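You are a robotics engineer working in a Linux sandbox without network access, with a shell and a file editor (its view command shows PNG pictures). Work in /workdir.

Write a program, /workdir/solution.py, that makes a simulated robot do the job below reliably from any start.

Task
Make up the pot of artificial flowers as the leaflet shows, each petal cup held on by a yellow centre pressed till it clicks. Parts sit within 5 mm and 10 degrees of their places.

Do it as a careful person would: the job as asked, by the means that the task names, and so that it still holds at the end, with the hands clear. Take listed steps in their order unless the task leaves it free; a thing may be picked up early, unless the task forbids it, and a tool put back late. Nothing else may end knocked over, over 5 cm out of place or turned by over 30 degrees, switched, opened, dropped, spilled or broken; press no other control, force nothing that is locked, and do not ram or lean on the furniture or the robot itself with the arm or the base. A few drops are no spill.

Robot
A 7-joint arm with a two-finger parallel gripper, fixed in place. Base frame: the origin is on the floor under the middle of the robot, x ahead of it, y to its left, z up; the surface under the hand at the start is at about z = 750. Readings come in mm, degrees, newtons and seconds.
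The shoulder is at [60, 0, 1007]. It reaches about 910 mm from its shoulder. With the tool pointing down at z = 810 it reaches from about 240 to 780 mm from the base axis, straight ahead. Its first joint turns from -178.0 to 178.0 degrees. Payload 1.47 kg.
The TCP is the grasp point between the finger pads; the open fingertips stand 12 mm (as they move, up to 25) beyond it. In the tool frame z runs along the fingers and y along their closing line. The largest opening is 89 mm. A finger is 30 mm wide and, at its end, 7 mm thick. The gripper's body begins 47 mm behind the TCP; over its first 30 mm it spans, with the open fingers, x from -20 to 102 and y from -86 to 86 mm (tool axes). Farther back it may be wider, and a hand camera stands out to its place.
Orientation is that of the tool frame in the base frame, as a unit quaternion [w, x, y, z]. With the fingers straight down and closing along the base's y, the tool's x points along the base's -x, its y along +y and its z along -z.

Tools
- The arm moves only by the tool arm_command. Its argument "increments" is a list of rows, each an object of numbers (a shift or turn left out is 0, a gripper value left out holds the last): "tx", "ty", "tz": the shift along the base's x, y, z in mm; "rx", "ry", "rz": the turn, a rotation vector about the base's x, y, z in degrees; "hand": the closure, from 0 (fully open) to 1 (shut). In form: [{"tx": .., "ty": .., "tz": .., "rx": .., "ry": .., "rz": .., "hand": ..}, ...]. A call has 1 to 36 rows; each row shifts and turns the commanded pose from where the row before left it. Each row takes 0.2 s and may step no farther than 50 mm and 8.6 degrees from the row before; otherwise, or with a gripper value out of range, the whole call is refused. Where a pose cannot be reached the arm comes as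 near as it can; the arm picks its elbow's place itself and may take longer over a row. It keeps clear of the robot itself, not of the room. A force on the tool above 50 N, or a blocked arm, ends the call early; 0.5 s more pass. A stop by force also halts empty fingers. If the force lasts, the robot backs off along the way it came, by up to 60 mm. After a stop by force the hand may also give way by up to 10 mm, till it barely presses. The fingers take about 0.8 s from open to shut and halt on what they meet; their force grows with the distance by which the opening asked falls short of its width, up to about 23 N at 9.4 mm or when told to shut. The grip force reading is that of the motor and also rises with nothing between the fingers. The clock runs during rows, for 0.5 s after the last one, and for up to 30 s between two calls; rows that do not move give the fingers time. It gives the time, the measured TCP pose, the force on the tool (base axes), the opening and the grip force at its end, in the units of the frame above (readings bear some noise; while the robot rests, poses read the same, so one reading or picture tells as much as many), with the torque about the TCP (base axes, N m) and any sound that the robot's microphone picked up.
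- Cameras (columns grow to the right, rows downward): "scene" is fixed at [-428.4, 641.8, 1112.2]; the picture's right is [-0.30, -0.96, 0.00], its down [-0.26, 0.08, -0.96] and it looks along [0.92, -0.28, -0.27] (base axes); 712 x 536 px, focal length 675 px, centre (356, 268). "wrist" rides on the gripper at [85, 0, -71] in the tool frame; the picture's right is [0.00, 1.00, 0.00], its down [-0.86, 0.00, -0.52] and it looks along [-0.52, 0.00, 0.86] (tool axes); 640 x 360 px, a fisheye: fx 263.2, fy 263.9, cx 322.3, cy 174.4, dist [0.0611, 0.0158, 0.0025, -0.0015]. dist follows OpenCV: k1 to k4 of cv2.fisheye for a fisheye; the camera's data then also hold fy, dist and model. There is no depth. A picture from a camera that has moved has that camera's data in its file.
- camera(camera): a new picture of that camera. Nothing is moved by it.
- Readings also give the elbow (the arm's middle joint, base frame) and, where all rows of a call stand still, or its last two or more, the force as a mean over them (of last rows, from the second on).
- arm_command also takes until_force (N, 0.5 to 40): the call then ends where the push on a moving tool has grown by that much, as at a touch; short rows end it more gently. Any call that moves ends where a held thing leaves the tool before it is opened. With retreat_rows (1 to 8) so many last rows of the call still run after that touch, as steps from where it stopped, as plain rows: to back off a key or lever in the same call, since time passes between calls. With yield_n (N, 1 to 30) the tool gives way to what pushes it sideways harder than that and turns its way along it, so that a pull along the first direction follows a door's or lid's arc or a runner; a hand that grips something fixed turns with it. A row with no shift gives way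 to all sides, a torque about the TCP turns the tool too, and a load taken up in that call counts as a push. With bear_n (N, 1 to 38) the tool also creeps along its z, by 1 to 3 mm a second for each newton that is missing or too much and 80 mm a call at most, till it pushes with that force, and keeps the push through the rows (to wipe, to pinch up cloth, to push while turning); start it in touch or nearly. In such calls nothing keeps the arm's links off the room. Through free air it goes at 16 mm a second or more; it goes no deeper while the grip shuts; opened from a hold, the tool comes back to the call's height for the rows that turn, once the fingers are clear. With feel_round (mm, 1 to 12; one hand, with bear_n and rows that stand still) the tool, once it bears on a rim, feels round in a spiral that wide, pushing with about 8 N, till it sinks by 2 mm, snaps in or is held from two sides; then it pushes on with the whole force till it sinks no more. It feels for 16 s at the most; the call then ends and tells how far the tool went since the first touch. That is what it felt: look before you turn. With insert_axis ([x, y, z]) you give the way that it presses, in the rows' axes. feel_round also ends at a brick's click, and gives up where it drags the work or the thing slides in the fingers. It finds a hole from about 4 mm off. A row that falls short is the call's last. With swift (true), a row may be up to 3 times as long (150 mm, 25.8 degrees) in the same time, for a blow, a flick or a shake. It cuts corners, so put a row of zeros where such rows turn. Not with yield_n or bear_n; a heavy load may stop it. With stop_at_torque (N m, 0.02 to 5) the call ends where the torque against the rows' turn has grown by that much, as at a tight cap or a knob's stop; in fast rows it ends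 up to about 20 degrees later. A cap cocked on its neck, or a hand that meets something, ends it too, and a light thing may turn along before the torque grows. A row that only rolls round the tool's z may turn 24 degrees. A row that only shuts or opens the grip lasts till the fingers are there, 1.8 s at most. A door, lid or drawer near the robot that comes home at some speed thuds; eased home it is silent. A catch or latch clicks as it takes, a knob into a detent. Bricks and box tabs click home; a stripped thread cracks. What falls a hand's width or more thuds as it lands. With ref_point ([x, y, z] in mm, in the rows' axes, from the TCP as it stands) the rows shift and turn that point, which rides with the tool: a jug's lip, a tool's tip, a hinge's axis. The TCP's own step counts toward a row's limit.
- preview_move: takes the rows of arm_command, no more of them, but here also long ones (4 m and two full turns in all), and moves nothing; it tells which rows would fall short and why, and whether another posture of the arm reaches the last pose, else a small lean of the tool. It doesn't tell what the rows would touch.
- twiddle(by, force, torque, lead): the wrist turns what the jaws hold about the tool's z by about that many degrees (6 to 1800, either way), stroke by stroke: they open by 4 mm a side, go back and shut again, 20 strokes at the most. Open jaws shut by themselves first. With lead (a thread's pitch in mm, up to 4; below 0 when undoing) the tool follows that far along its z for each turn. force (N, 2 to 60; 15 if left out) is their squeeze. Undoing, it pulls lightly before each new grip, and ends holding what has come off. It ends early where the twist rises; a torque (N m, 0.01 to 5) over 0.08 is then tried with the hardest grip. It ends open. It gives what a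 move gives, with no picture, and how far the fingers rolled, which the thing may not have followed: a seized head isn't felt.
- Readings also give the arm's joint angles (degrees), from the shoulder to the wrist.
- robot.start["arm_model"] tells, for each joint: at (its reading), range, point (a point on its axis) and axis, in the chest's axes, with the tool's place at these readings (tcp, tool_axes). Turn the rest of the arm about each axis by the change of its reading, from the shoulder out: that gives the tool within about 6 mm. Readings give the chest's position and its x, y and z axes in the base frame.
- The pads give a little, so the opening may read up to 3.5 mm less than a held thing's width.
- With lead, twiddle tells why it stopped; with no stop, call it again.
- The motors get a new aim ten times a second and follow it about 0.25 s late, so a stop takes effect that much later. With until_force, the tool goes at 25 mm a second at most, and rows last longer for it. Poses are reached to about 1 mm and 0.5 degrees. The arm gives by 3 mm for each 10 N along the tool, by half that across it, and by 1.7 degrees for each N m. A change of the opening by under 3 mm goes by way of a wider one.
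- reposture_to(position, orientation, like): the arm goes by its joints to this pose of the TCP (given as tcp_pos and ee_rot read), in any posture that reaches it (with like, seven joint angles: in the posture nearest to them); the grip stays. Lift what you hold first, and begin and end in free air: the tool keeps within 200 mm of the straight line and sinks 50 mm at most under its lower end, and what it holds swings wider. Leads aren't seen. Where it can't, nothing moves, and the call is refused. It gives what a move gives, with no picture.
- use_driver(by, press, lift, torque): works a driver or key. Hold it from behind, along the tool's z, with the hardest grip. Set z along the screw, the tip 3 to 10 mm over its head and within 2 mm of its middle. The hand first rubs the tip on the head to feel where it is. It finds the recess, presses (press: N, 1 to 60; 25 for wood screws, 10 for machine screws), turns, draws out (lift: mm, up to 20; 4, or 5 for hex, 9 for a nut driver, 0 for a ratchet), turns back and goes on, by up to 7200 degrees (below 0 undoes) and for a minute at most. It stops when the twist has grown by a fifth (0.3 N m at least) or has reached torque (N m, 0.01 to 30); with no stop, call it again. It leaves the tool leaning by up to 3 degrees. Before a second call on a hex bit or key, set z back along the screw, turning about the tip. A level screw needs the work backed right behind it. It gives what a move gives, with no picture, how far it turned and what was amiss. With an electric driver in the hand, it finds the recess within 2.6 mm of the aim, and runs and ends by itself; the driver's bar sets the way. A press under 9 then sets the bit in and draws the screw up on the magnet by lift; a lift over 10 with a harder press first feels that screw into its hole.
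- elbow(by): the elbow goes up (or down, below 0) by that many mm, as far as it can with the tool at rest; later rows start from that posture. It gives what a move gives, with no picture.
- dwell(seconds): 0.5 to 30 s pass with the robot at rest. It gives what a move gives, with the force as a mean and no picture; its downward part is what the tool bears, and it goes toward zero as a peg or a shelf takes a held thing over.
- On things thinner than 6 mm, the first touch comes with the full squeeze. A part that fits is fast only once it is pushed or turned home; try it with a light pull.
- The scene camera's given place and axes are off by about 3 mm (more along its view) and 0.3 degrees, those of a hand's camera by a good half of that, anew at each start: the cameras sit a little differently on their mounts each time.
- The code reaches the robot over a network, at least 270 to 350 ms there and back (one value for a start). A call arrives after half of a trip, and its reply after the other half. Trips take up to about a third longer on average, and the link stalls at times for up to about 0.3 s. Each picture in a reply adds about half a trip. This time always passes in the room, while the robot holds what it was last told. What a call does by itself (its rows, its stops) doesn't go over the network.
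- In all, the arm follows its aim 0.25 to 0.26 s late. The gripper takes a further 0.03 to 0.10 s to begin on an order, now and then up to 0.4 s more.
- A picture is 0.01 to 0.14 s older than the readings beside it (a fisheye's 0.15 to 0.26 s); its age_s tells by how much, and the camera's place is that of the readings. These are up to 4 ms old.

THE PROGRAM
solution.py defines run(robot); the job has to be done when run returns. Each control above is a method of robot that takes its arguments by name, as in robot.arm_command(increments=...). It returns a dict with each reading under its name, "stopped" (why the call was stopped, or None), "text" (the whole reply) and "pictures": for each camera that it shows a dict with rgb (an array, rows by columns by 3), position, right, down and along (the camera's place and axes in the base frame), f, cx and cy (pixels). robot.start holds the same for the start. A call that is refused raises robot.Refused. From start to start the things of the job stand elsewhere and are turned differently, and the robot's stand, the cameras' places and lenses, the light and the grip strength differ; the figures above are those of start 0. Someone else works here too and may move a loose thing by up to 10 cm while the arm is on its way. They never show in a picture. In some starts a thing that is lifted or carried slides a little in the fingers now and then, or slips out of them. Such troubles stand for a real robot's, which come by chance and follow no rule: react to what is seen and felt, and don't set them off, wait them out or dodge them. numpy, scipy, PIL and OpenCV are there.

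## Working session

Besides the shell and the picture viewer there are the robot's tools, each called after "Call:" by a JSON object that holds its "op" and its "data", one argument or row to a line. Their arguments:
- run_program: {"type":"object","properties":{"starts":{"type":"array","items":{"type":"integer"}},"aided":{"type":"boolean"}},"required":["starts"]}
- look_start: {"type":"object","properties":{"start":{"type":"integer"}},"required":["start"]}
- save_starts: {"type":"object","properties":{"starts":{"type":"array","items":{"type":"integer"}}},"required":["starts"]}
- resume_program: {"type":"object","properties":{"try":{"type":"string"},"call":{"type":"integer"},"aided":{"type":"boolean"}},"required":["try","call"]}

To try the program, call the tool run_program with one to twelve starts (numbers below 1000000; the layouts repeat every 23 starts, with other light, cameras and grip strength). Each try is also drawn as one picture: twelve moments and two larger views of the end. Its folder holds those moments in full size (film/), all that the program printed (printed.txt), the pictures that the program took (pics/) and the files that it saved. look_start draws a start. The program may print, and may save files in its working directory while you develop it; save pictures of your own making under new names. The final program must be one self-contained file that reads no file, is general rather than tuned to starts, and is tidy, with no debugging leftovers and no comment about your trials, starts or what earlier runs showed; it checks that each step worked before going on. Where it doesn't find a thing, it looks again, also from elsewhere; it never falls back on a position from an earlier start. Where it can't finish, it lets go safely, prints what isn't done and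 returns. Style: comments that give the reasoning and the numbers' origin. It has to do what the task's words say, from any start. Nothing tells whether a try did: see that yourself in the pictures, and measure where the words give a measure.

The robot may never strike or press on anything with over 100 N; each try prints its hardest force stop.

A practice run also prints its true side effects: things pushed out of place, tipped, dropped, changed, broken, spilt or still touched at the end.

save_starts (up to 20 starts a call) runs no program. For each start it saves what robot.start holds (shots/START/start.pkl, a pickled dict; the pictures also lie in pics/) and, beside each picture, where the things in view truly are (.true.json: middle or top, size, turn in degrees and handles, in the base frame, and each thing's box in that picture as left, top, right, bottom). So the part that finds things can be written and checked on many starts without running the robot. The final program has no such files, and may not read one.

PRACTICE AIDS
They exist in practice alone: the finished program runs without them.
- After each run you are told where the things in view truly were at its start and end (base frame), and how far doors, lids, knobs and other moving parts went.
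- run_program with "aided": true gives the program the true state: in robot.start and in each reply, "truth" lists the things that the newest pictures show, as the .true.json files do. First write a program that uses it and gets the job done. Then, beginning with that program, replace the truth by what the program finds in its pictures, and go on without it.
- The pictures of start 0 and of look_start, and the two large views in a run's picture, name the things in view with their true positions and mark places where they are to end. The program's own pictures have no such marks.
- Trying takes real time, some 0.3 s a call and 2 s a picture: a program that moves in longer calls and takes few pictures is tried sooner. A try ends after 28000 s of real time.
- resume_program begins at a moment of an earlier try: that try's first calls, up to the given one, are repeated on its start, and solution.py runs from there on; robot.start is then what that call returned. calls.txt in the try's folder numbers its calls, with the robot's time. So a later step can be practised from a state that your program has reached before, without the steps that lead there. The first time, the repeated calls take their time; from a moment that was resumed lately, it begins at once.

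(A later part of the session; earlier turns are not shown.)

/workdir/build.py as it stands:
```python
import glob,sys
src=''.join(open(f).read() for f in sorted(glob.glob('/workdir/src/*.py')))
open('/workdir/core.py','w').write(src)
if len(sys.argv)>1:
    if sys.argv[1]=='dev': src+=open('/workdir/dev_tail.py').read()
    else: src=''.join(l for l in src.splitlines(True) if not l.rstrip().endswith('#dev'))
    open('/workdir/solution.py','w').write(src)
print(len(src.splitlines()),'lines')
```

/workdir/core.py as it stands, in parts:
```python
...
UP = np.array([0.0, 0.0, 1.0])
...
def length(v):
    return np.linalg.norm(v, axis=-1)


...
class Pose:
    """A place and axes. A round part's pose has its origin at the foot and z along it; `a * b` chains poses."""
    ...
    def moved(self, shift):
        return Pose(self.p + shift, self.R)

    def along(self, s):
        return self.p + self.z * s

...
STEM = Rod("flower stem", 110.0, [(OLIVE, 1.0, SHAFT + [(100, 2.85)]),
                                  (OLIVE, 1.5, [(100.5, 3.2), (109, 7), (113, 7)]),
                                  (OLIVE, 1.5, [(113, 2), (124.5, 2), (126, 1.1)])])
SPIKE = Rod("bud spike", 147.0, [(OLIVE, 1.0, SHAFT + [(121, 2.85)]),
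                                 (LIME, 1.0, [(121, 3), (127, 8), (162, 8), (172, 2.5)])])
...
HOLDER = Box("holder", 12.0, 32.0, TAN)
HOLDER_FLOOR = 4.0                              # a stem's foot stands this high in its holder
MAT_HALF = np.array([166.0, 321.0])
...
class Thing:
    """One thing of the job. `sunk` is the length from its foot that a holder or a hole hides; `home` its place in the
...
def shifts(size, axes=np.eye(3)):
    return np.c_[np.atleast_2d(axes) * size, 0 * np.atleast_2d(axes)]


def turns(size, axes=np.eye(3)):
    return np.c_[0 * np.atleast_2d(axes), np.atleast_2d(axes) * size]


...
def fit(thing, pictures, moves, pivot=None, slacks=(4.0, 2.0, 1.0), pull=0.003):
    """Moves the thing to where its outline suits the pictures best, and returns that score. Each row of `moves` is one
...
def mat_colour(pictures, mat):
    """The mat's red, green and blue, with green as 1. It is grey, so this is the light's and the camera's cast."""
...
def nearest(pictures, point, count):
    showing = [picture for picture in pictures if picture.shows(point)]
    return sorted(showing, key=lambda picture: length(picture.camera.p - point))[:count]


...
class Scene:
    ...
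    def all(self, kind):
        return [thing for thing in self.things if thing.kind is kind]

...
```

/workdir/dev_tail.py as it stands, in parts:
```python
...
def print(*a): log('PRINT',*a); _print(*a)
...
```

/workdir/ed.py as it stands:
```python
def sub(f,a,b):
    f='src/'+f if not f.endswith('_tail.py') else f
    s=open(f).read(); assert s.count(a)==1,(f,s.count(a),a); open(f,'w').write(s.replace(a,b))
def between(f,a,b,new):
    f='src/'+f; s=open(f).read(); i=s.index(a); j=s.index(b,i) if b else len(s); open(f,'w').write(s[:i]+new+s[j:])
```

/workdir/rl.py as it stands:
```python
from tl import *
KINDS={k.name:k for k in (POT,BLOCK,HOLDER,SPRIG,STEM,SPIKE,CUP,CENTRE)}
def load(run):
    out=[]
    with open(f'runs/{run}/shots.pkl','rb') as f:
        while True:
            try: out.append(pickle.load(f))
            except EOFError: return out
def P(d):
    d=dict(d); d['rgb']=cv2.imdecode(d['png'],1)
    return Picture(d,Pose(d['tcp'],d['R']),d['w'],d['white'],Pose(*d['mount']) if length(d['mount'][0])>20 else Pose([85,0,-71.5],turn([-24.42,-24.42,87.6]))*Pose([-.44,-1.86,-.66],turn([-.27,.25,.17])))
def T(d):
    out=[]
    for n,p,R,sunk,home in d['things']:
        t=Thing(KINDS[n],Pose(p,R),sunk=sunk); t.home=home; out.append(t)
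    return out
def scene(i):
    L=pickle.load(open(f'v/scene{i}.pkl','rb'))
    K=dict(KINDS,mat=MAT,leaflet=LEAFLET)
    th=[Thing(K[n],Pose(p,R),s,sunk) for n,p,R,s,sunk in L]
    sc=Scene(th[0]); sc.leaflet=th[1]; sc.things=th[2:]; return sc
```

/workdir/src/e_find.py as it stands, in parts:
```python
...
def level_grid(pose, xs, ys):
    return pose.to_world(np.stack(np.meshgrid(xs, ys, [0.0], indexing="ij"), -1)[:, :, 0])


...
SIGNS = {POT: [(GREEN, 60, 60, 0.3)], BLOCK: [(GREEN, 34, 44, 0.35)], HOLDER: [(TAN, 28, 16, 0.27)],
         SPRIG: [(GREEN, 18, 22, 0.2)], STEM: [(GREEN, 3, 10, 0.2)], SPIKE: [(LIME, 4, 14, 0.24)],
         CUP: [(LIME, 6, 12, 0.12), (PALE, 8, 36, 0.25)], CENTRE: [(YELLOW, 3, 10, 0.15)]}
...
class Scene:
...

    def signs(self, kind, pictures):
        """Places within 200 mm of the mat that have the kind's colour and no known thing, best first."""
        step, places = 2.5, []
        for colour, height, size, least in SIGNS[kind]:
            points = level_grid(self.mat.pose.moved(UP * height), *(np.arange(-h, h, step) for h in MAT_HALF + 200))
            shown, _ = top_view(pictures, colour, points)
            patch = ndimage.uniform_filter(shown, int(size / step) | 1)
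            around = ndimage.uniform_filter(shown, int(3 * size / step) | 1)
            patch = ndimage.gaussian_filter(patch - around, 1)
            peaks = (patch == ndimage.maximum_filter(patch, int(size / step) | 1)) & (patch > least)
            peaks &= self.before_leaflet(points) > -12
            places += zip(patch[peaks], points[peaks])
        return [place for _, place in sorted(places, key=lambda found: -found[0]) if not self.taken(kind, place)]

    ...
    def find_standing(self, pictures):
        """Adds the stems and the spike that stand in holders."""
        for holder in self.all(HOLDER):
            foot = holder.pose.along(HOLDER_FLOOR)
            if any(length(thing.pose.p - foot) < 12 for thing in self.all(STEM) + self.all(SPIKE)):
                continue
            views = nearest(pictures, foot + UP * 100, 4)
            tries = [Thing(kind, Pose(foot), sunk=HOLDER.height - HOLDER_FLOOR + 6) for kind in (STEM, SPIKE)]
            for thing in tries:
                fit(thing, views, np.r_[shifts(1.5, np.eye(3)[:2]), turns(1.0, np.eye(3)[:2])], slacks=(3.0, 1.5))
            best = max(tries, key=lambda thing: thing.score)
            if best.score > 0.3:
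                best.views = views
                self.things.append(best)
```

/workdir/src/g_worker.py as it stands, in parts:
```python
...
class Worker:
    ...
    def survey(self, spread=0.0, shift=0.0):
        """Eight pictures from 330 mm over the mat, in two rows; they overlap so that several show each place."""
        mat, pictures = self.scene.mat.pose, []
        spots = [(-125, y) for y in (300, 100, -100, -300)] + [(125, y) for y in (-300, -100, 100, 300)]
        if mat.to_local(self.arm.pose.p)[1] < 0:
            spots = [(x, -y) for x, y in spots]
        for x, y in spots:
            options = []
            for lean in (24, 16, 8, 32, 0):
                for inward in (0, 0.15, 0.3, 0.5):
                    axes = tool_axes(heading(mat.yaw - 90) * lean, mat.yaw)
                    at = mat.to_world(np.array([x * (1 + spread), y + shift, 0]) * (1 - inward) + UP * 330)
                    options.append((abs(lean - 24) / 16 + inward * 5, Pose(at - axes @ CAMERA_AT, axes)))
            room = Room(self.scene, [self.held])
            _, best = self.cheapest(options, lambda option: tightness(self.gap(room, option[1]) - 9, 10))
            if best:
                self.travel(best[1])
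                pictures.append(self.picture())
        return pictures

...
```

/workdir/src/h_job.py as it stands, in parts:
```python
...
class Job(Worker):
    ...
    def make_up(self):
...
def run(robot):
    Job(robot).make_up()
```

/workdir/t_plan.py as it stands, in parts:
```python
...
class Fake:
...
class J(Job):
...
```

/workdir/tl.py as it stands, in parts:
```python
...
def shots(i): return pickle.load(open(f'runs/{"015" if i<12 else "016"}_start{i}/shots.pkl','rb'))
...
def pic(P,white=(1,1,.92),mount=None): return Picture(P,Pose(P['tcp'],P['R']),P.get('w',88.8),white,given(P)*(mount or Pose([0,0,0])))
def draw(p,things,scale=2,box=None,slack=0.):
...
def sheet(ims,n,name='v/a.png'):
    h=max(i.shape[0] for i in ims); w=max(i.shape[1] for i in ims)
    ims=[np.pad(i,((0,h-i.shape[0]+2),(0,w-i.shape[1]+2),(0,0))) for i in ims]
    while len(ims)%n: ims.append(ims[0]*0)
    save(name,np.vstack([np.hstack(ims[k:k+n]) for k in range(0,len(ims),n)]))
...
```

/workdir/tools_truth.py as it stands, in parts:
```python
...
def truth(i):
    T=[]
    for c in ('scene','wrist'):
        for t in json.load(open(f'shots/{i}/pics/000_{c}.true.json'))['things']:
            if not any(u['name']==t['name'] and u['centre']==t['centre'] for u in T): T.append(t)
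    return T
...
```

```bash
        log("held", best, "foot", now.p - self.in_hand.p, "turn", angle(now.z, self.in_hand.z), [t.score for t in tries], "shows", shows)  #dev
        if best.score < 0.3 or shows < 0.5:
            return False
        self.in_hand = now
        return True

    def release(self, play):
        """Opens by `play`, and draws the fingers off along the part and back."""
        arm, thing = self.arm, self.held
        thing.pose = arm.pose * self.in_hand
        self.held, arm.holding = None, False
        arm.grip(arm.opening + play)
        away = unit(way_out(thing.pose) - arm.aim.z)
        arm.feel(arm.aim.moved(away * 16), 4, 3)
        arm.straight(arm.aim.moved(away * 29))

    def put_down(self, seats=None):
        """Sets the held part down by feel on a free spot of the mat."""
        arm, thing = self.arm, self.held
        _, best = self.placing(thing.kind, self.in_hand, self.hold.width + 8, seats or self.free_seats(thing), [thing])
        if best is None:
            raise Setback(f"there is no free spot for the {thing.kind.name}")
        _, tool, seat = best
        self.travel(tool.moved(UP * 25))
        if arm.feel(tool.moved(UP * 7), 4, 2):
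            arm.feel(tool.moved(-UP * 8), 1.2, 1.5)
        log("put down", thing.kind.name, seat.p, "at", (arm.pose.p - tool.p), arm.stopped)  #dev
        self.release(8)
        thing.pose = Pose(thing.pose.p * [1, 1, 0] + UP * seat.p[2], seat.R)
        picture = self.picture()
        settled = self.scene.explain(thing.kind, thing.middle, [picture])
        if not settled or settled.score < LEAST_SCORE[thing.kind]:
            raise Lost(thing, f"the {thing.kind.name} is not where it was put")
        thing.pose, thing.views = settled.pose, [picture]
EOF
python - <<'EOF'
from ed import *
sub('f_arm.py','''class Reach:''','''class Lost(Setback):
    """A thing is not where it was taken to be."""

    def __init__(self, thing, why):
        super().__init__(why)
        self.thing = thing


class Reach:''')
EOF
cat > src/h_job.py <<'EOF'


# ---------------------------------------------------------------------------------------------------------- the job

COUNTS = {POT: 1, BLOCK: 1, HOLDER: 9, SPRIG: 4, STEM: 4, SPIKE: 1, CUP: 4, CENTRE: 4}
# The leaflet's steps: each kind, and the block's holes that its parts go into or stand over.
STEPS = [(BLOCK, Block.MIDDLE), (SPRIG, Block.CORNERS), (STEM, Block.SIDES), (CUP, Block.SIDES),
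         (CENTRE, Block.SIDES), (SPIKE, Block.MIDDLE)]
ON_STEM = {CUP: STEM, CENTRE: CUP}              # what has to be there first


class Joint:
    """How a part goes home: its `way` from the first touch to its seat, how far off it may be and still `enter`, the
    `force` that tells a stop, the `step` of a row while it feels its way, and the `play` that frees the fingers."""

    def __init__(self, way, enter, force, step, play):
        self.way, self.enter, self.force, self.step, self.play = way, enter, force, step, play

    def misses(self):
        """Where to try, in the tool's x and y: on the spot, then round it; first along x, where the camera is least sure."""
        ring = [(0, 0), (0, 0), (1, 0), (-1, 0), (0, 1), (0, -1), (1.6, 1), (-1.6, -1), (1.6, -1), (-1.6, 1)]
        return np.array(ring) * self.enter


# Pocket 60.5 for a block of 58; holes of 7.9 for feet that taper to 2.6; sockets of 4.5 for pins that taper to 2.2.
JOINTS = {BLOCK: Joint(16.0, 1.3, 7.0, 1.2, 8.0), SPRIG: Joint(29.0, 2.3, 3.0, 1.5, 10.0),
          STEM: Joint(28.0, 2.3, 3.0, 1.5, 12.0), SPIKE: Joint(28.0, 2.3, 3.0, 1.5, 12.0),
          CUP: Joint(15.0, 1.1, 2.5, 0.8, 10.0), CENTRE: Joint(9.0, 1.1, 3.0, 0.6, 4.5)}


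class Job(Worker):
    """Makes up the pot. A place is a kind of part and a hole of the block."""

    def part_at(self, kind, hole):
        return next((thing for thing in self.scene.all(kind) if thing.home == hole), None)

    # ---- getting to know the table

    def find_table(self):
        pictures = []
        for toward in (25, -15, 65, -55, 105):
            self.stand_over(toward)
            pictures.append(self.picture())
            mat = find_mat(pictures)
            if mat:
                break
        else:
            raise Setback("the mat with the parts is not to be seen")
        self.white = mat_colour(pictures, mat)
        self.scene = scene = Scene(mat)
        for picture in pictures:
            picture.classify(self.white)
        scene.find_leaflet(pictures)
        pictures += self.survey()
        fit(mat, pictures, level_moves(3, 0.7))
        scene.find_leaflet(pictures)
        self.take_stock(pictures)
        self.need(POT)
        self.calibrate(self.need(BLOCK)[0])
        for picture in pictures:
            picture.camera = picture.tool * self.mount
        scene.things = scene.all(BLOCK)
        self.take_stock(pictures)

    def take_stock(self, pictures):
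        """Looks in the pictures for every thing that is missing from what is known."""
        scene = self.scene
        for kind, count in COUNTS.items():
            if kind is STEM and len(scene.all(STEM) + scene.all(SPIKE)) < COUNTS[STEM] + COUNTS[SPIKE]:
                scene.find_standing(pictures)
            if len(scene.all(kind)) < count:
                scene.find(kind, pictures, count - len(scene.all(kind)))
        log("stock", *[thing for thing in scene.things if any(view in pictures for view in thing.views)])  #dev

    def calibrate(self, block):
        """Finds how the camera sits on its mount: seen with the hand turned and leaned in different ways, the block's
        holes have to come out at the same places."""
        away, pictures = bearing(block.middle), block.views[:2]
        for slant, side, yaw in ((15, 0, 0), (20, 90, 90), (35, 0, 0), (20, -90, -90), (25, 90, -60)):
            pictures.append(self.look(block.middle, 150, slant, [away + side], away + yaw))
        mouths = np.array([BLOCK.hole(key).p for key in Block.CORNERS + Block.SIDES])
        seen = []
        for picture in pictures:
            alone = Thing(BLOCK, block.pose)
            if fit(alone, [picture], np.r_[shifts(3), turns(1.5)], slacks=(4.0, 2.0, 1.2, 1.0), pull=0.001) > 0.6:
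                seen.append((picture, picture.project(alone.pose.to_world(mouths))))

        def unpack(guess):
            return (self.mount * Pose(guess[:3], turn(guess[3:6])),
                    flat_pose(block.pose.p + guess[6:9], block.pose.yaw + guess[9]))

        def errors(guess):
            mount, pose = unpack(guess)
            off = [picture.pixels((picture.tool * mount).to_local(pose.to_world(mouths))) - pixels
                   for picture, pixels in seen]
            # Pixels are good to about 0.3; the mount to 2 mm and 0.2 degrees, by the robot's description.
            return np.r_[np.ravel(off) / 0.3, guess[:3] / 2, guess[3:6] / 0.2]
        result = least_squares(lambda guess: errors(guess - 10), np.full(10, 10.0), diff_step=0.003, loss="soft_l1")
        log("calibrate", len(seen), result.x - 10, "rms", np.sqrt(np.mean(result.fun ** 2)), block)  #dev
        self.mount, block.pose = unpack(result.x - 10)
        for picture in pictures:
            picture.camera = picture.tool * self.mount
        block.views = pictures[-2:]

    def need(self, kind):
        """The loose things of a kind; if none is known, they are looked for anew, from other places each time."""
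        for spread, shift in ((0.6, 0), (0.2, 70), (-0.3, -70)):
            if not self.scene.loose(kind):
                self.take_stock(self.survey(spread, shift))
        if not self.scene.loose(kind):
            raise Setback(f"no {kind.name} is to be found")
        return self.scene.loose(kind)

    def search(self, thing):
        """Looks for a thing that has gone, first round where it was and then all over the table."""
        scene, kind = self.scene, thing.kind
        known, spot = len(scene.all(kind)), np.r_[thing.middle[:2], MAT_Z]
        scene.things.remove(thing)
        self.take_stock([self.look(spot, 290, 18, [bearing(spot) + side]) for side in (60, -60)])
        if len(scene.all(kind)) < known:
            self.take_stock(self.survey(0.4))

    # ---- the places

    def seat(self, kind, hole):
        """The pose of a part that is home in a place."""
        if kind is BLOCK:
            return self.need(POT)[0].pose * Pose(UP * Pot.POCKET_FLOOR)
        if kind in ON_STEM:
            return self.part_at(STEM, hole).pose * Pose(UP * (CUP_SEAT if kind is CUP else CENTRE_SEAT))
        return self.scene.all(BLOCK)[0].pose * BLOCK.hole(hole) * Pose(-UP * JOINTS[kind].way)

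    def carriers(self, kind, hole):
        """What the fingers come close to by design: the pot round the block, the flower under a cup or a centre."""
        if kind is BLOCK:
            return self.scene.all(POT)
        return [self.part_at(below, hole) for below in (STEM, CUP) if kind in ON_STEM]

    def track_pot(self, pictures):
        """Fits the pot, or the block once it is in, and moves all that is in the pot along with it. The pot seldom
        moves, so what is known stands unless the pictures suit another pose clearly better."""
        pot = self.scene.all(POT)[0]
        lead = self.part_at(BLOCK, (0, 0)) or pot
        seen = Thing(lead.kind, lead.pose)
        before, score = match(seen, pictures), fit(seen, pictures, level_moves(1.5, 1.2))
        log("track", seen, seen.pose.p - lead.pose.p, wrap(seen.pose.yaw - lead.pose.yaw), before)  #dev
        if score > max(before + 0.05, 0.3):
            change = seen.pose * lead.pose.inverse()
            for thing in self.scene.things:
                if thing is pot or thing.home is not None:
                    thing.pose = change * thing.pose

    def track_stem(self, hole, pictures):
        """Fits a stem, which leans loosely in its hole, and moves its cup along with it."""
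        stem, cup = self.part_at(STEM, hole), self.part_at(CUP, hole)
        seen = Thing(FLOWER if cup else STEM, stem.pose, sunk=85.0)
        moves = np.r_[turns(1.5, stem.pose.R.T[:2]), shifts(0.5 if len(pictures) > 1 else 0.05, stem.pose.z)]
        score = fit(seen, pictures, moves, stem.pose.along(stem.sunk / 2))
        log("stem", seen, "tip moved", seen.pose.along(126) - stem.pose.along(126), [match(seen, [p]) for p in pictures])  #dev
        if score < 0.2:
            raise Setback("the stem is not where it was")
        stem.pose = seen.pose
        if cup:
            cup.pose = self.seat(CUP, hole)

    # ---- one part

    def fetch(self, kind, hole):
        """Picks up the loose part that is easiest to take to the place. One that cannot be taken there as it lies is
        first carried to a free spot."""
        def inserting(hold):
            seats = [(0.0, self.seat(kind, hole))]
            return self.placing(kind, hold.pose, hold.width + 8, seats, [thing, *self.carriers(kind, hole)])[0]

        def shifting(hold):
            return self.placing(kind, hold.pose, hold.width + 8, spots, [thing])[0]

        for _ in range(3):
            plans = []
            for thing in self.need(kind):
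                plans.append((min(self.picking(thing, HOLDS[kind], inserting)[0],
                                  8 + self.picking(thing, SHIFTING_HOLDS[kind])[0]), thing))
            thing = min(plans, key=lambda plan: plan[0])[1]
            self.inspect(thing)
            cost, direct = self.picking(thing, HOLDS[kind], inserting)
            log("fetch", thing, "cost", cost, [plan[0] for plan in plans])  #dev
            if cost > 9:
                spots = self.free_seats(thing)
                shift_cost, shift = self.picking(thing, SHIFTING_HOLDS[kind] + HOLDS[kind], shifting)
                log("shift", shift_cost, len(spots))  #dev
                if shift_cost + 2 < cost:
                    self.grasp(thing, *shift[1:])
                    self.measure_held(self.picture())
                    self.put_down(spots)
                    continue
            if direct is None:
                break
            self.grasp(thing, *direct[1:])
            return self.measure_clearly()
        raise Setback(f"the {kind.name} cannot be grasped where it is")

    def measure_clearly(self):
        """Measures the held part where it is, else over the freest spot of the mat."""
        if self.measure_held(self.picture()):
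            return
        arm, room = self.arm, Room(self.scene, [self.held])
        spots = level_grid(self.scene.mat.pose, *(np.arange(30 - h, h - 29, 20.0) for h in MAT_HALF)).reshape(-1, 3)
        free = cKDTree(room.balls[:, :2]).query(spots[:, :2])[0]
        options = []
        for spot in spots[np.argsort(-free)[:40]]:
            axes = tool_axes(0 * UP, bearing(spot))
            sight = axes @ unit(self.in_hand.p - CAMERA_AT)
            options += [(far / 100 + length(spot - arm.pose.p) / 300, Pose(spot - sight * far - axes @ self.in_hand.p, axes))
                        for far in (60, 120, 200)]
        _, best = self.cheapest(options, lambda option: tightness(self.gap(room, option[1]) - 9, 10))
        if best:
            self.travel(best[1])
        if not self.measure_held(self.picture()):
            raise Setback(f"the {self.held.kind.name} does not show in the fingers")

    def push(self, kind, tool, seat):
        """Sets the held part over its place and pushes it in by feel. True if it came home: a centre clicks, the
        others come to a stop at their full depth."""
        arm, joint = self.arm, JOINTS[kind]
        over = tool.moved(seat.z * (joint.way + 3))
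        if arm.feel(over, 4, joint.force):
            arm.settle(over, self.in_hand.p, seat.z, joint.enter / 3)
            arm.feel(tool.moved(-seat.z * 6), joint.step, joint.force)
        foot = seat.to_local(arm.pose.to_world(self.in_hand.p))
        log("push", kind.name, "foot", (arm.pose.R.T @ seat.R @ foot)[:2], foot[2], "force", arm.pose.R.T @ arm.force, bool(arm.stopped), [l for l in arm.text.split("\n") if "heard" in l])  #dev
        if "snap" in arm.text if kind is CENTRE else arm.stopped and foot[2] < 3:
            return True
        arm.feel(arm.aim.moved(seat.z * max(joint.way + 8 - foot[2], 1)), 4, 10)
        return False

    def insert(self, kind, hole):
        """Takes the held part to its place, and tries until it is home."""
        joint, thing, pictures = JOINTS[kind], self.held, []
        seat = self.seat(kind, hole)
        _, best = self.placing(kind, self.in_hand, self.hold.width + 8, [(0.0, seat)],
                               [thing, *self.carriers(kind, hole)])
        if best is None:
            raise Setback(f"the {kind.name} cannot be put in as it is held")
        tool = best[1]
        if kind is BLOCK:
            pictures = [self.look(self.scene.all(POT)[0].middle, 200, 5, [bearing(tool.R[:, 0])])]
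        elif kind in ON_STEM:
            pictures = [self.look(seat.p, 150, 25, bearing(tool.R[:, 0]) + np.array([80, -80]))]
        for miss in joint.misses():
            self.travel(tool.moved(seat.z * (joint.way + (30 if kind in ON_STEM else 18))))
            pictures.append(self.picture())
            if kind in ON_STEM:
                self.track_stem(hole, pictures)
            else:
                self.track_pot(pictures)
            self.measure_held(pictures[-1])
            seat, pictures = self.seat(kind, hole), []
            tool = self.aligned(kind, tool, self.in_hand, seat)
            across = frame(seat.z, tool.R[:, 0])[:, :2] @ miss
            if self.push(kind, tool.moved(across), seat):
                self.release(joint.play)
                thing.home, thing.pose = hole, seat
                thing.sunk = joint.way if kind in (SPRIG, STEM, SPIKE) else 0.0
                return
        raise Setback(f"the {kind.name} does not go in")

    def check(self, kind, hole):
        """Looks whether the part stands in its place now that the fingers are off it."""
        picture, thing = self.picture(), self.part_at(kind, hole)
        if kind in ON_STEM:
            self.track_stem(hole, [picture])
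            thing.pose = self.seat(kind, hole)
        elif kind is BLOCK:
            self.track_pot([picture])
        else:
            fit(thing, [picture], turns(2.5, thing.pose.R.T[:2]), thing.pose.along(thing.sunk / 2))
        log("check", thing, match(thing, [picture]))  #dev
        if match(thing, [picture]) < 0.2:
            raise Lost(thing, f"the {kind.name} did not stay in its place")

    def recover(self, setback):
        """Empties the hand after a setback, and finds again what has gone."""
        arm = self.arm
        lost = setback.thing if isinstance(setback, Lost) else None
        if self.held and arm.holding:
            self.put_down()
        elif self.held:
            lost, lost_at, self.held = self.held, arm.pose * self.in_hand, None
            lost.pose = lost_at
        if lost:
            self.search(lost)

    def fill(self, kind, hole):
        """Gets a part into a place, with a few fresh starts after setbacks."""
        setback = None
        for _ in range(7):
            log("==", kind.name, hole)  #dev
            try:
                if setback:
                    self.recover(setback)
                self.fetch(kind, hole)
                self.insert(kind, hole)
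                self.check(kind, hole)
                return
            except Setback as why:
                print(f"{kind.name}: {why}")
                setback = why

    def make_up(self):
        self.find_table()
        for kind, holes in STEPS:
            for hole in holes:
                if kind is BLOCK or self.part_at(*((ON_STEM[kind], hole) if kind in ON_STEM else (BLOCK, (0, 0)))):
                    self.fill(kind, hole)
        self.stand_over(bearing(self.scene.mat.pose.p))


def run(robot):
    Job(robot).make_up()
EOF
cat > t_plan.py <<'EOF'
from rl import *
import sys
st0=pickle.load(open('shots/7/start.pkl','rb'))
class Fake:
    def __init__(s): 
        s.start=st0; s.p=Pose([460,200,1110],tool_axes(heading(-65)*24,25)); s.w=88.9; s.t=0; s.job=None
    def reply(s):
        x,y,z,w=Rotation.from_matrix(s.p.R).as_quat()
        return {'ee_rot':[w,x,y,z],'tcp_pos':s.p.p,'width':s.w,'joint angles':[0]*7,'wrist_force':[0,0,0],'stopped':None,'text':''}
    def arm_command(s,increments,**k):
        for r in increments:
            s.p=Pose(s.p.p+[r.get(a,0) for a in('tx','ty','tz')],turn([r.get(a,0) for a in('rx','ry','rz')])@s.p.R)
            if 'hand' in r: s.w=88.9*(1-r['hand']) if r['hand']<1 else s.gw
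        s.t+=.2*len(increments)+.9; return s.reply()
    def reposture_to(s,position,orientation,like):
        w,x,y,z=orientation; s.p=Pose(position,Rotation.from_quat([x,y,z,w]).as_matrix()); s.t+=4; return s.reply()
OUT=[]
class J(Job):
    def picture(s): s.robot.t+=.6; return None
    def refit(s,*a): pass
    def inspect_ends(s,c):
        for side in (180,0): s.look(c.middle,135,45,[bearing(c.pose.z)+side])
    def measure_held(s,p): return True
    def track_pot(s,p): pass
    def track_stem(s,h,p): pass
    def check(s,k,h):
        t=s.part_at(k,h)
        if k is STEM: t.pose=Pose(t.pose.p,frame(leaning(19,bearing(t.pose.z))))
    def grasp(s,t,tool,hold): s.robot.gw=hold.width; OUT.append('%s'%(hold.name[:3],) if hold not in HOLDS[t.kind][:2] else ''); super().grasp(t,tool,hold)
    def push(s,kind,tool,seat): s.arm.feel(tool,1.5,3); return True
    def find_table(s): s.arm.note(s.robot.reply()); s.arm.aim=s.arm.pose
    def need(s,k):
        if not s.scene.loose(k): raise Setback('none')
        return s.scene.loose(k)
    def put_down(s,seats=None):
        t=s.held; s.scene.explain=lambda *a: Thing(t.kind,t.pose); super().put_down(seats); OUT.append('->t%d'%t.tilt)
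def lg(*a):
    if a[0]=='==': OUT.append('|'+a[1].split()[-1][:3])
    if a[0]=='fetch': OUT.append('%.1f'%a[3])
    if a[0]=='shift': OUT.append('SHIFT%.1f/%d'%a[1:3])
    if a[0].startswith('travel'): OUT.append('REPOSTURE')
core.log=lg; core.print=lambda s: OUT.append('!!'+s)
if __name__=='__main__':
  for i in map(int,sys.argv[1:]):
    OUT.clear(); t0=time.process_time(); r=Fake(); j=J(r); j.scene=scene(i)
    for c in j.scene.all(CENTRE):
        if c.tilt>45 and j.scene.beyond_mat(c.pose.p)>j.scene.beyond_mat(c.pose.along(25)): c.pose=c.pose*Pose(UP*25,turn(EAST*180))
    for c in j.scene.all(CUP):
        if j.scene.beyond_mat(c.pose.p)<-10: c.pose=Pose([*c.pose.p[:2],758])
    j.make_up()
    print(i,'cpu %.0f robot %.0f'%(time.process_time()-t0,r.t),' '.join(o for o in OUT if o),flush=True)
EOF
python build.py; (python t_find.py 0 1 2 3 4 5 6 7 8 9 10 11 > v/f1.txt &  python t_find.py 12 13 14 15 16 17 18 19 20 21 22 > v/f2.txt; wait); cat v/f1.txt v/f2.txt | sed 's/mat.*|spr/ |spr/; s/|cup.*|ste/|ste/'; timeout 400 python t_plan.py 7
```

```text
1776 lines
0 7s  |spr 90(d3) 89(d4) 87(d4) 80(d3) |ste 57 45(d3) 64(d3) 35(d4) |spi 69
1 7s  |spr 84(d3) 83(d5) 81 76 |ste 69 59 52 60 |spi 71
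2 7s  |spr 90(d4) 85(d4) 83(d4) 81(d4) |ste 55(d3) 55(d3) 65(d4) 53(d4) |spi 66
3 7s  |spr 93 92 91 64(d3) |ste 66 66 76 62 |spi 76
4 7s  |spr 92 81 73(d3) 66 |ste 58 47 65 40 |spi 72
5 7s  |spr 92(d4) 90(d3) 84(d3) 74(d3) |ste 65(d3) 60(d3) 76(d3) 50(d4) |spi 73
6 7s  |spr 91 91 80(d3) 73(d5) |ste 55 46 69 35 |spi 62
7 8s  |spr 90 87 80 72 |ste 60 63 77 46(d3) |spi 72
8 8s  |spr 92 92 91 90 |ste 75 57 56 45 |spi 75
9 7s  |spr 76 70(d3) 68 67(d21)(t100/76) |ste 56 69 46 37(d3) |spi 63
10 7s  |spr 86 81 73(d7) 52 |ste 55 39 61 |spi 64
11 8s  |spr 93 89 82 67 |ste 66 74 47 36 |spi 59
12 7s  |spr 93 93 92 85 |ste 81 70 59 47(d3) |spi 69
13 7s  |spr 92 92 74 69 |ste 76 57 76 45 |spi 74
14 7s  |spr 90(d4) 89(d4) 83(d3) 81(d4) |ste 75(d3) 74(d4) 82(d4) 55(d4) |spi 74(d3)
15 7s  |spr 85 77 76 60 |ste 67 62 76 50 |spi 71
16 7s  |spr 93 92 91 90 |ste 65 74 81 48(d3) |spi 75
17 7s  |spr 96 89 81 76 |ste 62 76 83 49(d3) |spi 68
18 7s  |spr 94 93 92 73 |ste 69 61 78 |spi 75
19 7s  |spr 92 92 90 70 |ste 65 51 72 |spi 73
20 7s  |spr 92(d6) 88(d5) 80(d5) 71(d4) |ste 62 48 62(d3) 44 |spi 72(d3)
21 8s  |spr 87(d3) 78 69(d4) 67 |ste 59 62 67(d3) 69 |spi 64
22 7s  |spr 93(d3) 86(d3) 86(d3) 82(d4) |ste 52 54 59 51 |spi 65
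7 cpu 70 robot 898 |blo 0.2 |spr 1.2 |spr inf SHIFT1.4/16 (95, -77, 0) ->t78 1.2 |spr inf SHIFT3.0/16 (30, 77, 0) ->t78 1.2 |spr inf SHIFT5.7/16 (12, -77, 0) ->t78 1.3 |ste 0.4 |ste 0.4 |ste 0.4 |ste 0.4 |cup 0.7 |cup 0.7 |cup 2.7 |cup REPOSTURE inf SHIFT1.6/7 (17, 15, 0) REPOSTURE ->t0 0.9 |cen 0.7 |cen 0.7 |cen 0.7 |cen 0.9 |spi 0.0
```

```bash
cd /workdir && cat > t_stand.py <<'EOF'
from rl import *
import sys
for i in map(int,sys.argv[1:]):
    S=shots(i); sc=scene(i); w=mat_colour([pic(S[0])],sc.mat); ps=[pic(s,w) for s in S]
    out=[]
    for h in sc.all(HOLDER):
        foot=h.pose.along(HOLDER_FLOOR); views=nearest(ps,foot+UP*100,4)
        tr=[Thing(k,Pose(foot),sunk=34) for k in (STEM,SPIKE)]
        for t in tr: fit(t,views,np.r_[shifts(1.5,np.eye(3)[:2]),turns(1.,np.eye(3)[:2])],slacks=(3.,1.5))
        out.append((round(tr[0].score,2),round(tr[1].score,2)))
    print(i,' '.join('%.2f/%.2f'%o for o in sorted(out,key=lambda o:-max(o))))
EOF
(python t_stand.py 0 4 6 9 > v/f1.txt & python t_stand.py 10 11 18 19 > v/f2.txt; wait); cat v/f1.txt v/f2.txt
```

```text
0 0.32/0.69 0.65/0.31 0.58/0.36 0.45/0.26 0.35/0.20 0.04/0.03 0.02/0.01 0.01/0.01 0.01/0.00
4 0.36/0.72 0.65/0.35 0.58/0.40 0.48/0.26 0.40/0.19 0.01/0.01 -0.01/0.00 0.00/-0.00 -0.01/-0.01
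6 0.69/0.31 0.26/0.62 0.57/0.36 0.47/0.26 0.36/0.18 0.03/0.01 0.01/0.00 0.01/0.01 0.00/0.00
9 0.69/0.34 0.26/0.63 0.57/0.36 0.47/0.26 0.37/0.18 -0.01/0.02 0.00/-0.00 -0.00/0.00 -0.02/0.00
10 0.30/0.65 0.62/0.28 0.56/0.31 0.40/0.23 0.29/0.19 0.02/0.01 0.01/0.00 -0.00/0.00 0.00/0.00
11 0.74/0.33 0.67/0.35 0.25/0.60 0.47/0.20 0.36/0.18 0.02/0.02 0.02/-0.00 0.01/-0.00 0.00/0.00
18 0.79/0.37 0.40/0.76 0.70/0.41 0.61/0.27 0.10/0.05 0.06/0.01 -0.01/0.05 0.01/0.00 0.00/0.00
19 0.38/0.73 0.73/0.29 0.65/0.38 0.52/0.24 0.03/0.00 0.03/0.03 0.01/0.02 -0.00/0.00 0.00/0.00
```

```bash
cd /workdir && python - <<'EOF'
from rl import *
ims=[]
for i in (18,19):
    S=shots(i); sc=scene(i); w=mat_colour([pic(S[0])],sc.mat); ps=[pic(s,w) for s in S]
    T_=[np.array(t['centre']) for t in truth(i) if t['name']=='flower stem']
    c=max(T_,key=lambda c:min(length(c-t.pose.along(63)) for t in sc.all(STEM))); print(c,[(h.pose.p.round(),round(h.score,2)) for h in sc.all(HOLDER)])
    for p in nearest(ps,c+UP*40,3): ims.append(draw(p,sc.all(HOLDER)+[Thing(STEM,Pose(c-UP*63))],4,(c,60)))
sheet(ims,3)
EOF
```

```text
[255. 720. 825.] [(array([293., 536., 759.]), np.float64(0.98)), (array([230., 600., 759.]), np.float64(0.98)), (array([158., 531., 759.]), np.float64(0.97)), (array([220., 466., 759.]), np.float64(0.97)), (array([330., 641., 759.]), np.float64(0.91)), (array([292., 681., 758.]), np.float64(0.86)), (array([551., 388., 759.]), np.float64(0.85)), (array([368., 601., 759.]), np.float64(0.77)), (array([988., 332., 750.]), np.float64(0.61))]
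[177. 717. 825.] [(array([155., 598., 760.]), np.float64(0.97)), (array([217., 533., 760.]), np.float64(0.96)), (array([145., 463., 760.]), np.float64(0.96)), (array([ 82., 528., 760.]), np.float64(0.92)), (array([255., 638., 760.]), np.float64(0.91)), (array([217., 678., 760.]), np.float64(0.88)), (array([476., 386., 760.]), np.float64(0.86)), (array([293., 599., 760.]), np.float64(0.75)), (array([809., 388., 750.]), np.float64(0.58))]
```

View /workdir/v/a.png

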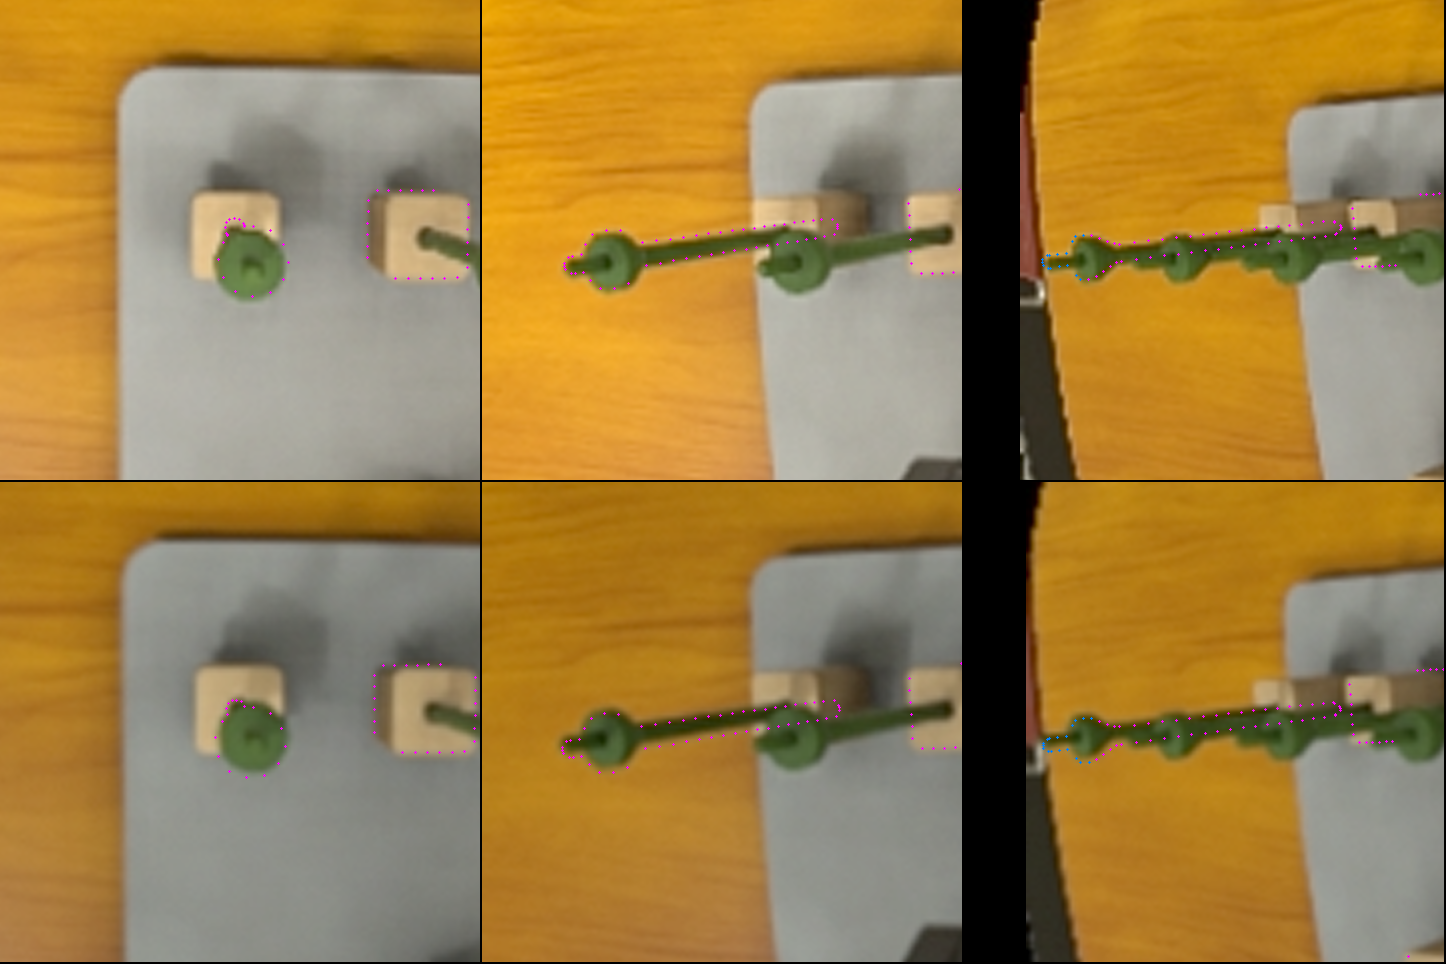

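```bash
cd /workdir && python - <<'EOF'
from ed import *
sub('e_find.py','''    def signs(self, kind, pictures):
        """Places within 200 mm of the mat that have the kind's colour and no known thing, best first."""
        step, places = 2.5, []
        for colour, height, size, least in SIGNS[kind]:
            points = level_grid(self.mat.pose.moved(UP * height), *(np.arange(-h, h, step) for h in MAT_HALF + 200))
''','''    def signs(self, kind, pictures):
        """Places that have the kind's colour and no known thing, best first. The holders are part of the mat; a loose
        thing may have rolled off it, and been moved by another 100 mm."""
        step, places, reach = 2.5, [], MAT_HALF + (0 if kind is HOLDER else 180)
        for colour, height, size, least in SIGNS[kind]:
            points = level_grid(self.mat.pose.moved(UP * height), *(np.arange(-h, h, step) for h in reach))
''')
sub('e_find.py','if best.score > 0.3:','if best.score > 0.2:')
sub('g_worker.py','spots = [(-125, y) for y in (300, 100, -100, -300)] + [(125, y) for y in (-300, -100, 100, 300)]','spots = [(-140, y) for y in (300, 100, -100, -300)] + [(50, y) for y in (-300, -100, 100, 300)]')
sub('g_worker.py','np.array([x * (1 + spread), y + shift, 0])','np.array([x + np.sign(x) * spread, y + shift, 0])')
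sub('h_job.py','((0.6, 0), (0.2, 70), (-0.3, -70))','((70, 0), (30, 70), (-40, -70))')
sub('h_job.py','self.survey(0.4)','self.survey(50)')
EOF
python build.py; (python t_find.py 10 18 > v/f1.txt &  python t_find.py 19 > v/f2.txt; wait); cat v/f1.txt v/f2.txt
cat > t_prof2.py <<'EOF'
import cProfile,pstats,sys
sys.argv=['x']
from t_plan import *
r=Fake(); j=J(r); j.scene=scene(7)
cProfile.run('j.make_up()','v/prof')
pstats.Stats('v/prof').sort_stats('cumtime').print_stats(28)
EOF
python t_prof2.py | cut -c1-130 | tail -36
```

```text
1777 lines
10 7s mat 0.81/0.78 lf 0.89 (244,67,0) H9:0.38 |pot 92 |blo 92 |spr 88(d7)(t69/76) 86 81 53 |cup 71 71 65 57(d4)(t17/27) |cen 95 94 92 92 |ste 56 40 62 27 |spi 65
18 8s mat 0.92/0.88 lf 0.84 (214,-45,1) H9:0.53 |pot 98 |blo 96 |spr 94 93 92 73 |cup 76(t6/0) 75 74 74 |cen 98 96L 95 91 |ste 69 61 78 49 |spi 75
19 7s mat 0.87/0.79 lf 0.92 (254,-36,8) H9:0.55 |pot 97 |blo 95 |spr 92 91 90 70 |cup 74 71 70(d3) 59 |cen 96 95(d3) 90 90 |ste 65 52 71 32 |spi 73
         115682607 function calls (115679956 primitive calls) in 108.618 seconds

   Ordered by: cumulative time
   List reduced from 279 to 28 due to restriction <28>

   ncalls  tottime  percall  cumtime  percall filename:lineno(function)
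        1    0.000    0.000  108.618  108.618 {built-in method builtins.exec}
        1    0.000    0.000  108.618  108.618 <string>:1(<module>)
        1    0.000    0.000  108.618  108.618 /workdir/core.py:1767(make_up)
       18    0.000    0.000  108.603    6.033 /workdir/core.py:1751(fill)
       18    0.029    0.002  103.454    5.747 /workdir/core.py:1626(fetch)
      273    0.158    0.001   95.423    0.350 /workdir/core.py:1307(picking)
  457/326    0.070    0.000   85.759    0.263 /workdir/core.py:1127(cheapest)
     3501    2.684    0.001   66.356    0.019 /workdir/core.py:861(solve)
    18474    0.209    0.000   61.936    0.003 /workdir/core.py:1316(penalty)
    77022    8.371    0.000   38.310    0.000 /workdir/core.py:848(forward)
        4    0.036    0.009   34.079    8.520 /workdir/core.py:1329(free_seats)
    34999    5.956    0.000   20.983    0.001 /workdir/core.py:1010(hand_gap)
   178887    4.693    0.000   20.321    0.000 /workdir/core.py:72(turn_vector)
      153    0.016    0.000   16.211    0.106 /workdir/core.py:1287(placing)
      840    0.007    0.000   11.411    0.014 /workdir/core.py:1293(penalty)
  2095163   11.103    0.000   11.103    0.000 {method 'reduce' of 'numpy.ufunc' objects}
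    97224    0.315    0.000   10.727    0.000 /workdir/core.py:1138(detour)
   112130    0.292    0.000    8.731    0.000 /workdir/core.py:883(twist)
   113462    0.279    0.000    8.385    0.000 /workdir/core.py:76(swing)
       87    0.003    0.000    7.107    0.082 /workdir/core.py:1629(inserting)
       44    0.004    0.000    6.503    0.148 /workdir/core.py:1633(shifting)
       31    0.094    0.003    6.450    0.208 /workdir/core.py:1203(look)
   221427    0.851    0.000    5.472    0.000 /workdir/core.py:57(angle)
```

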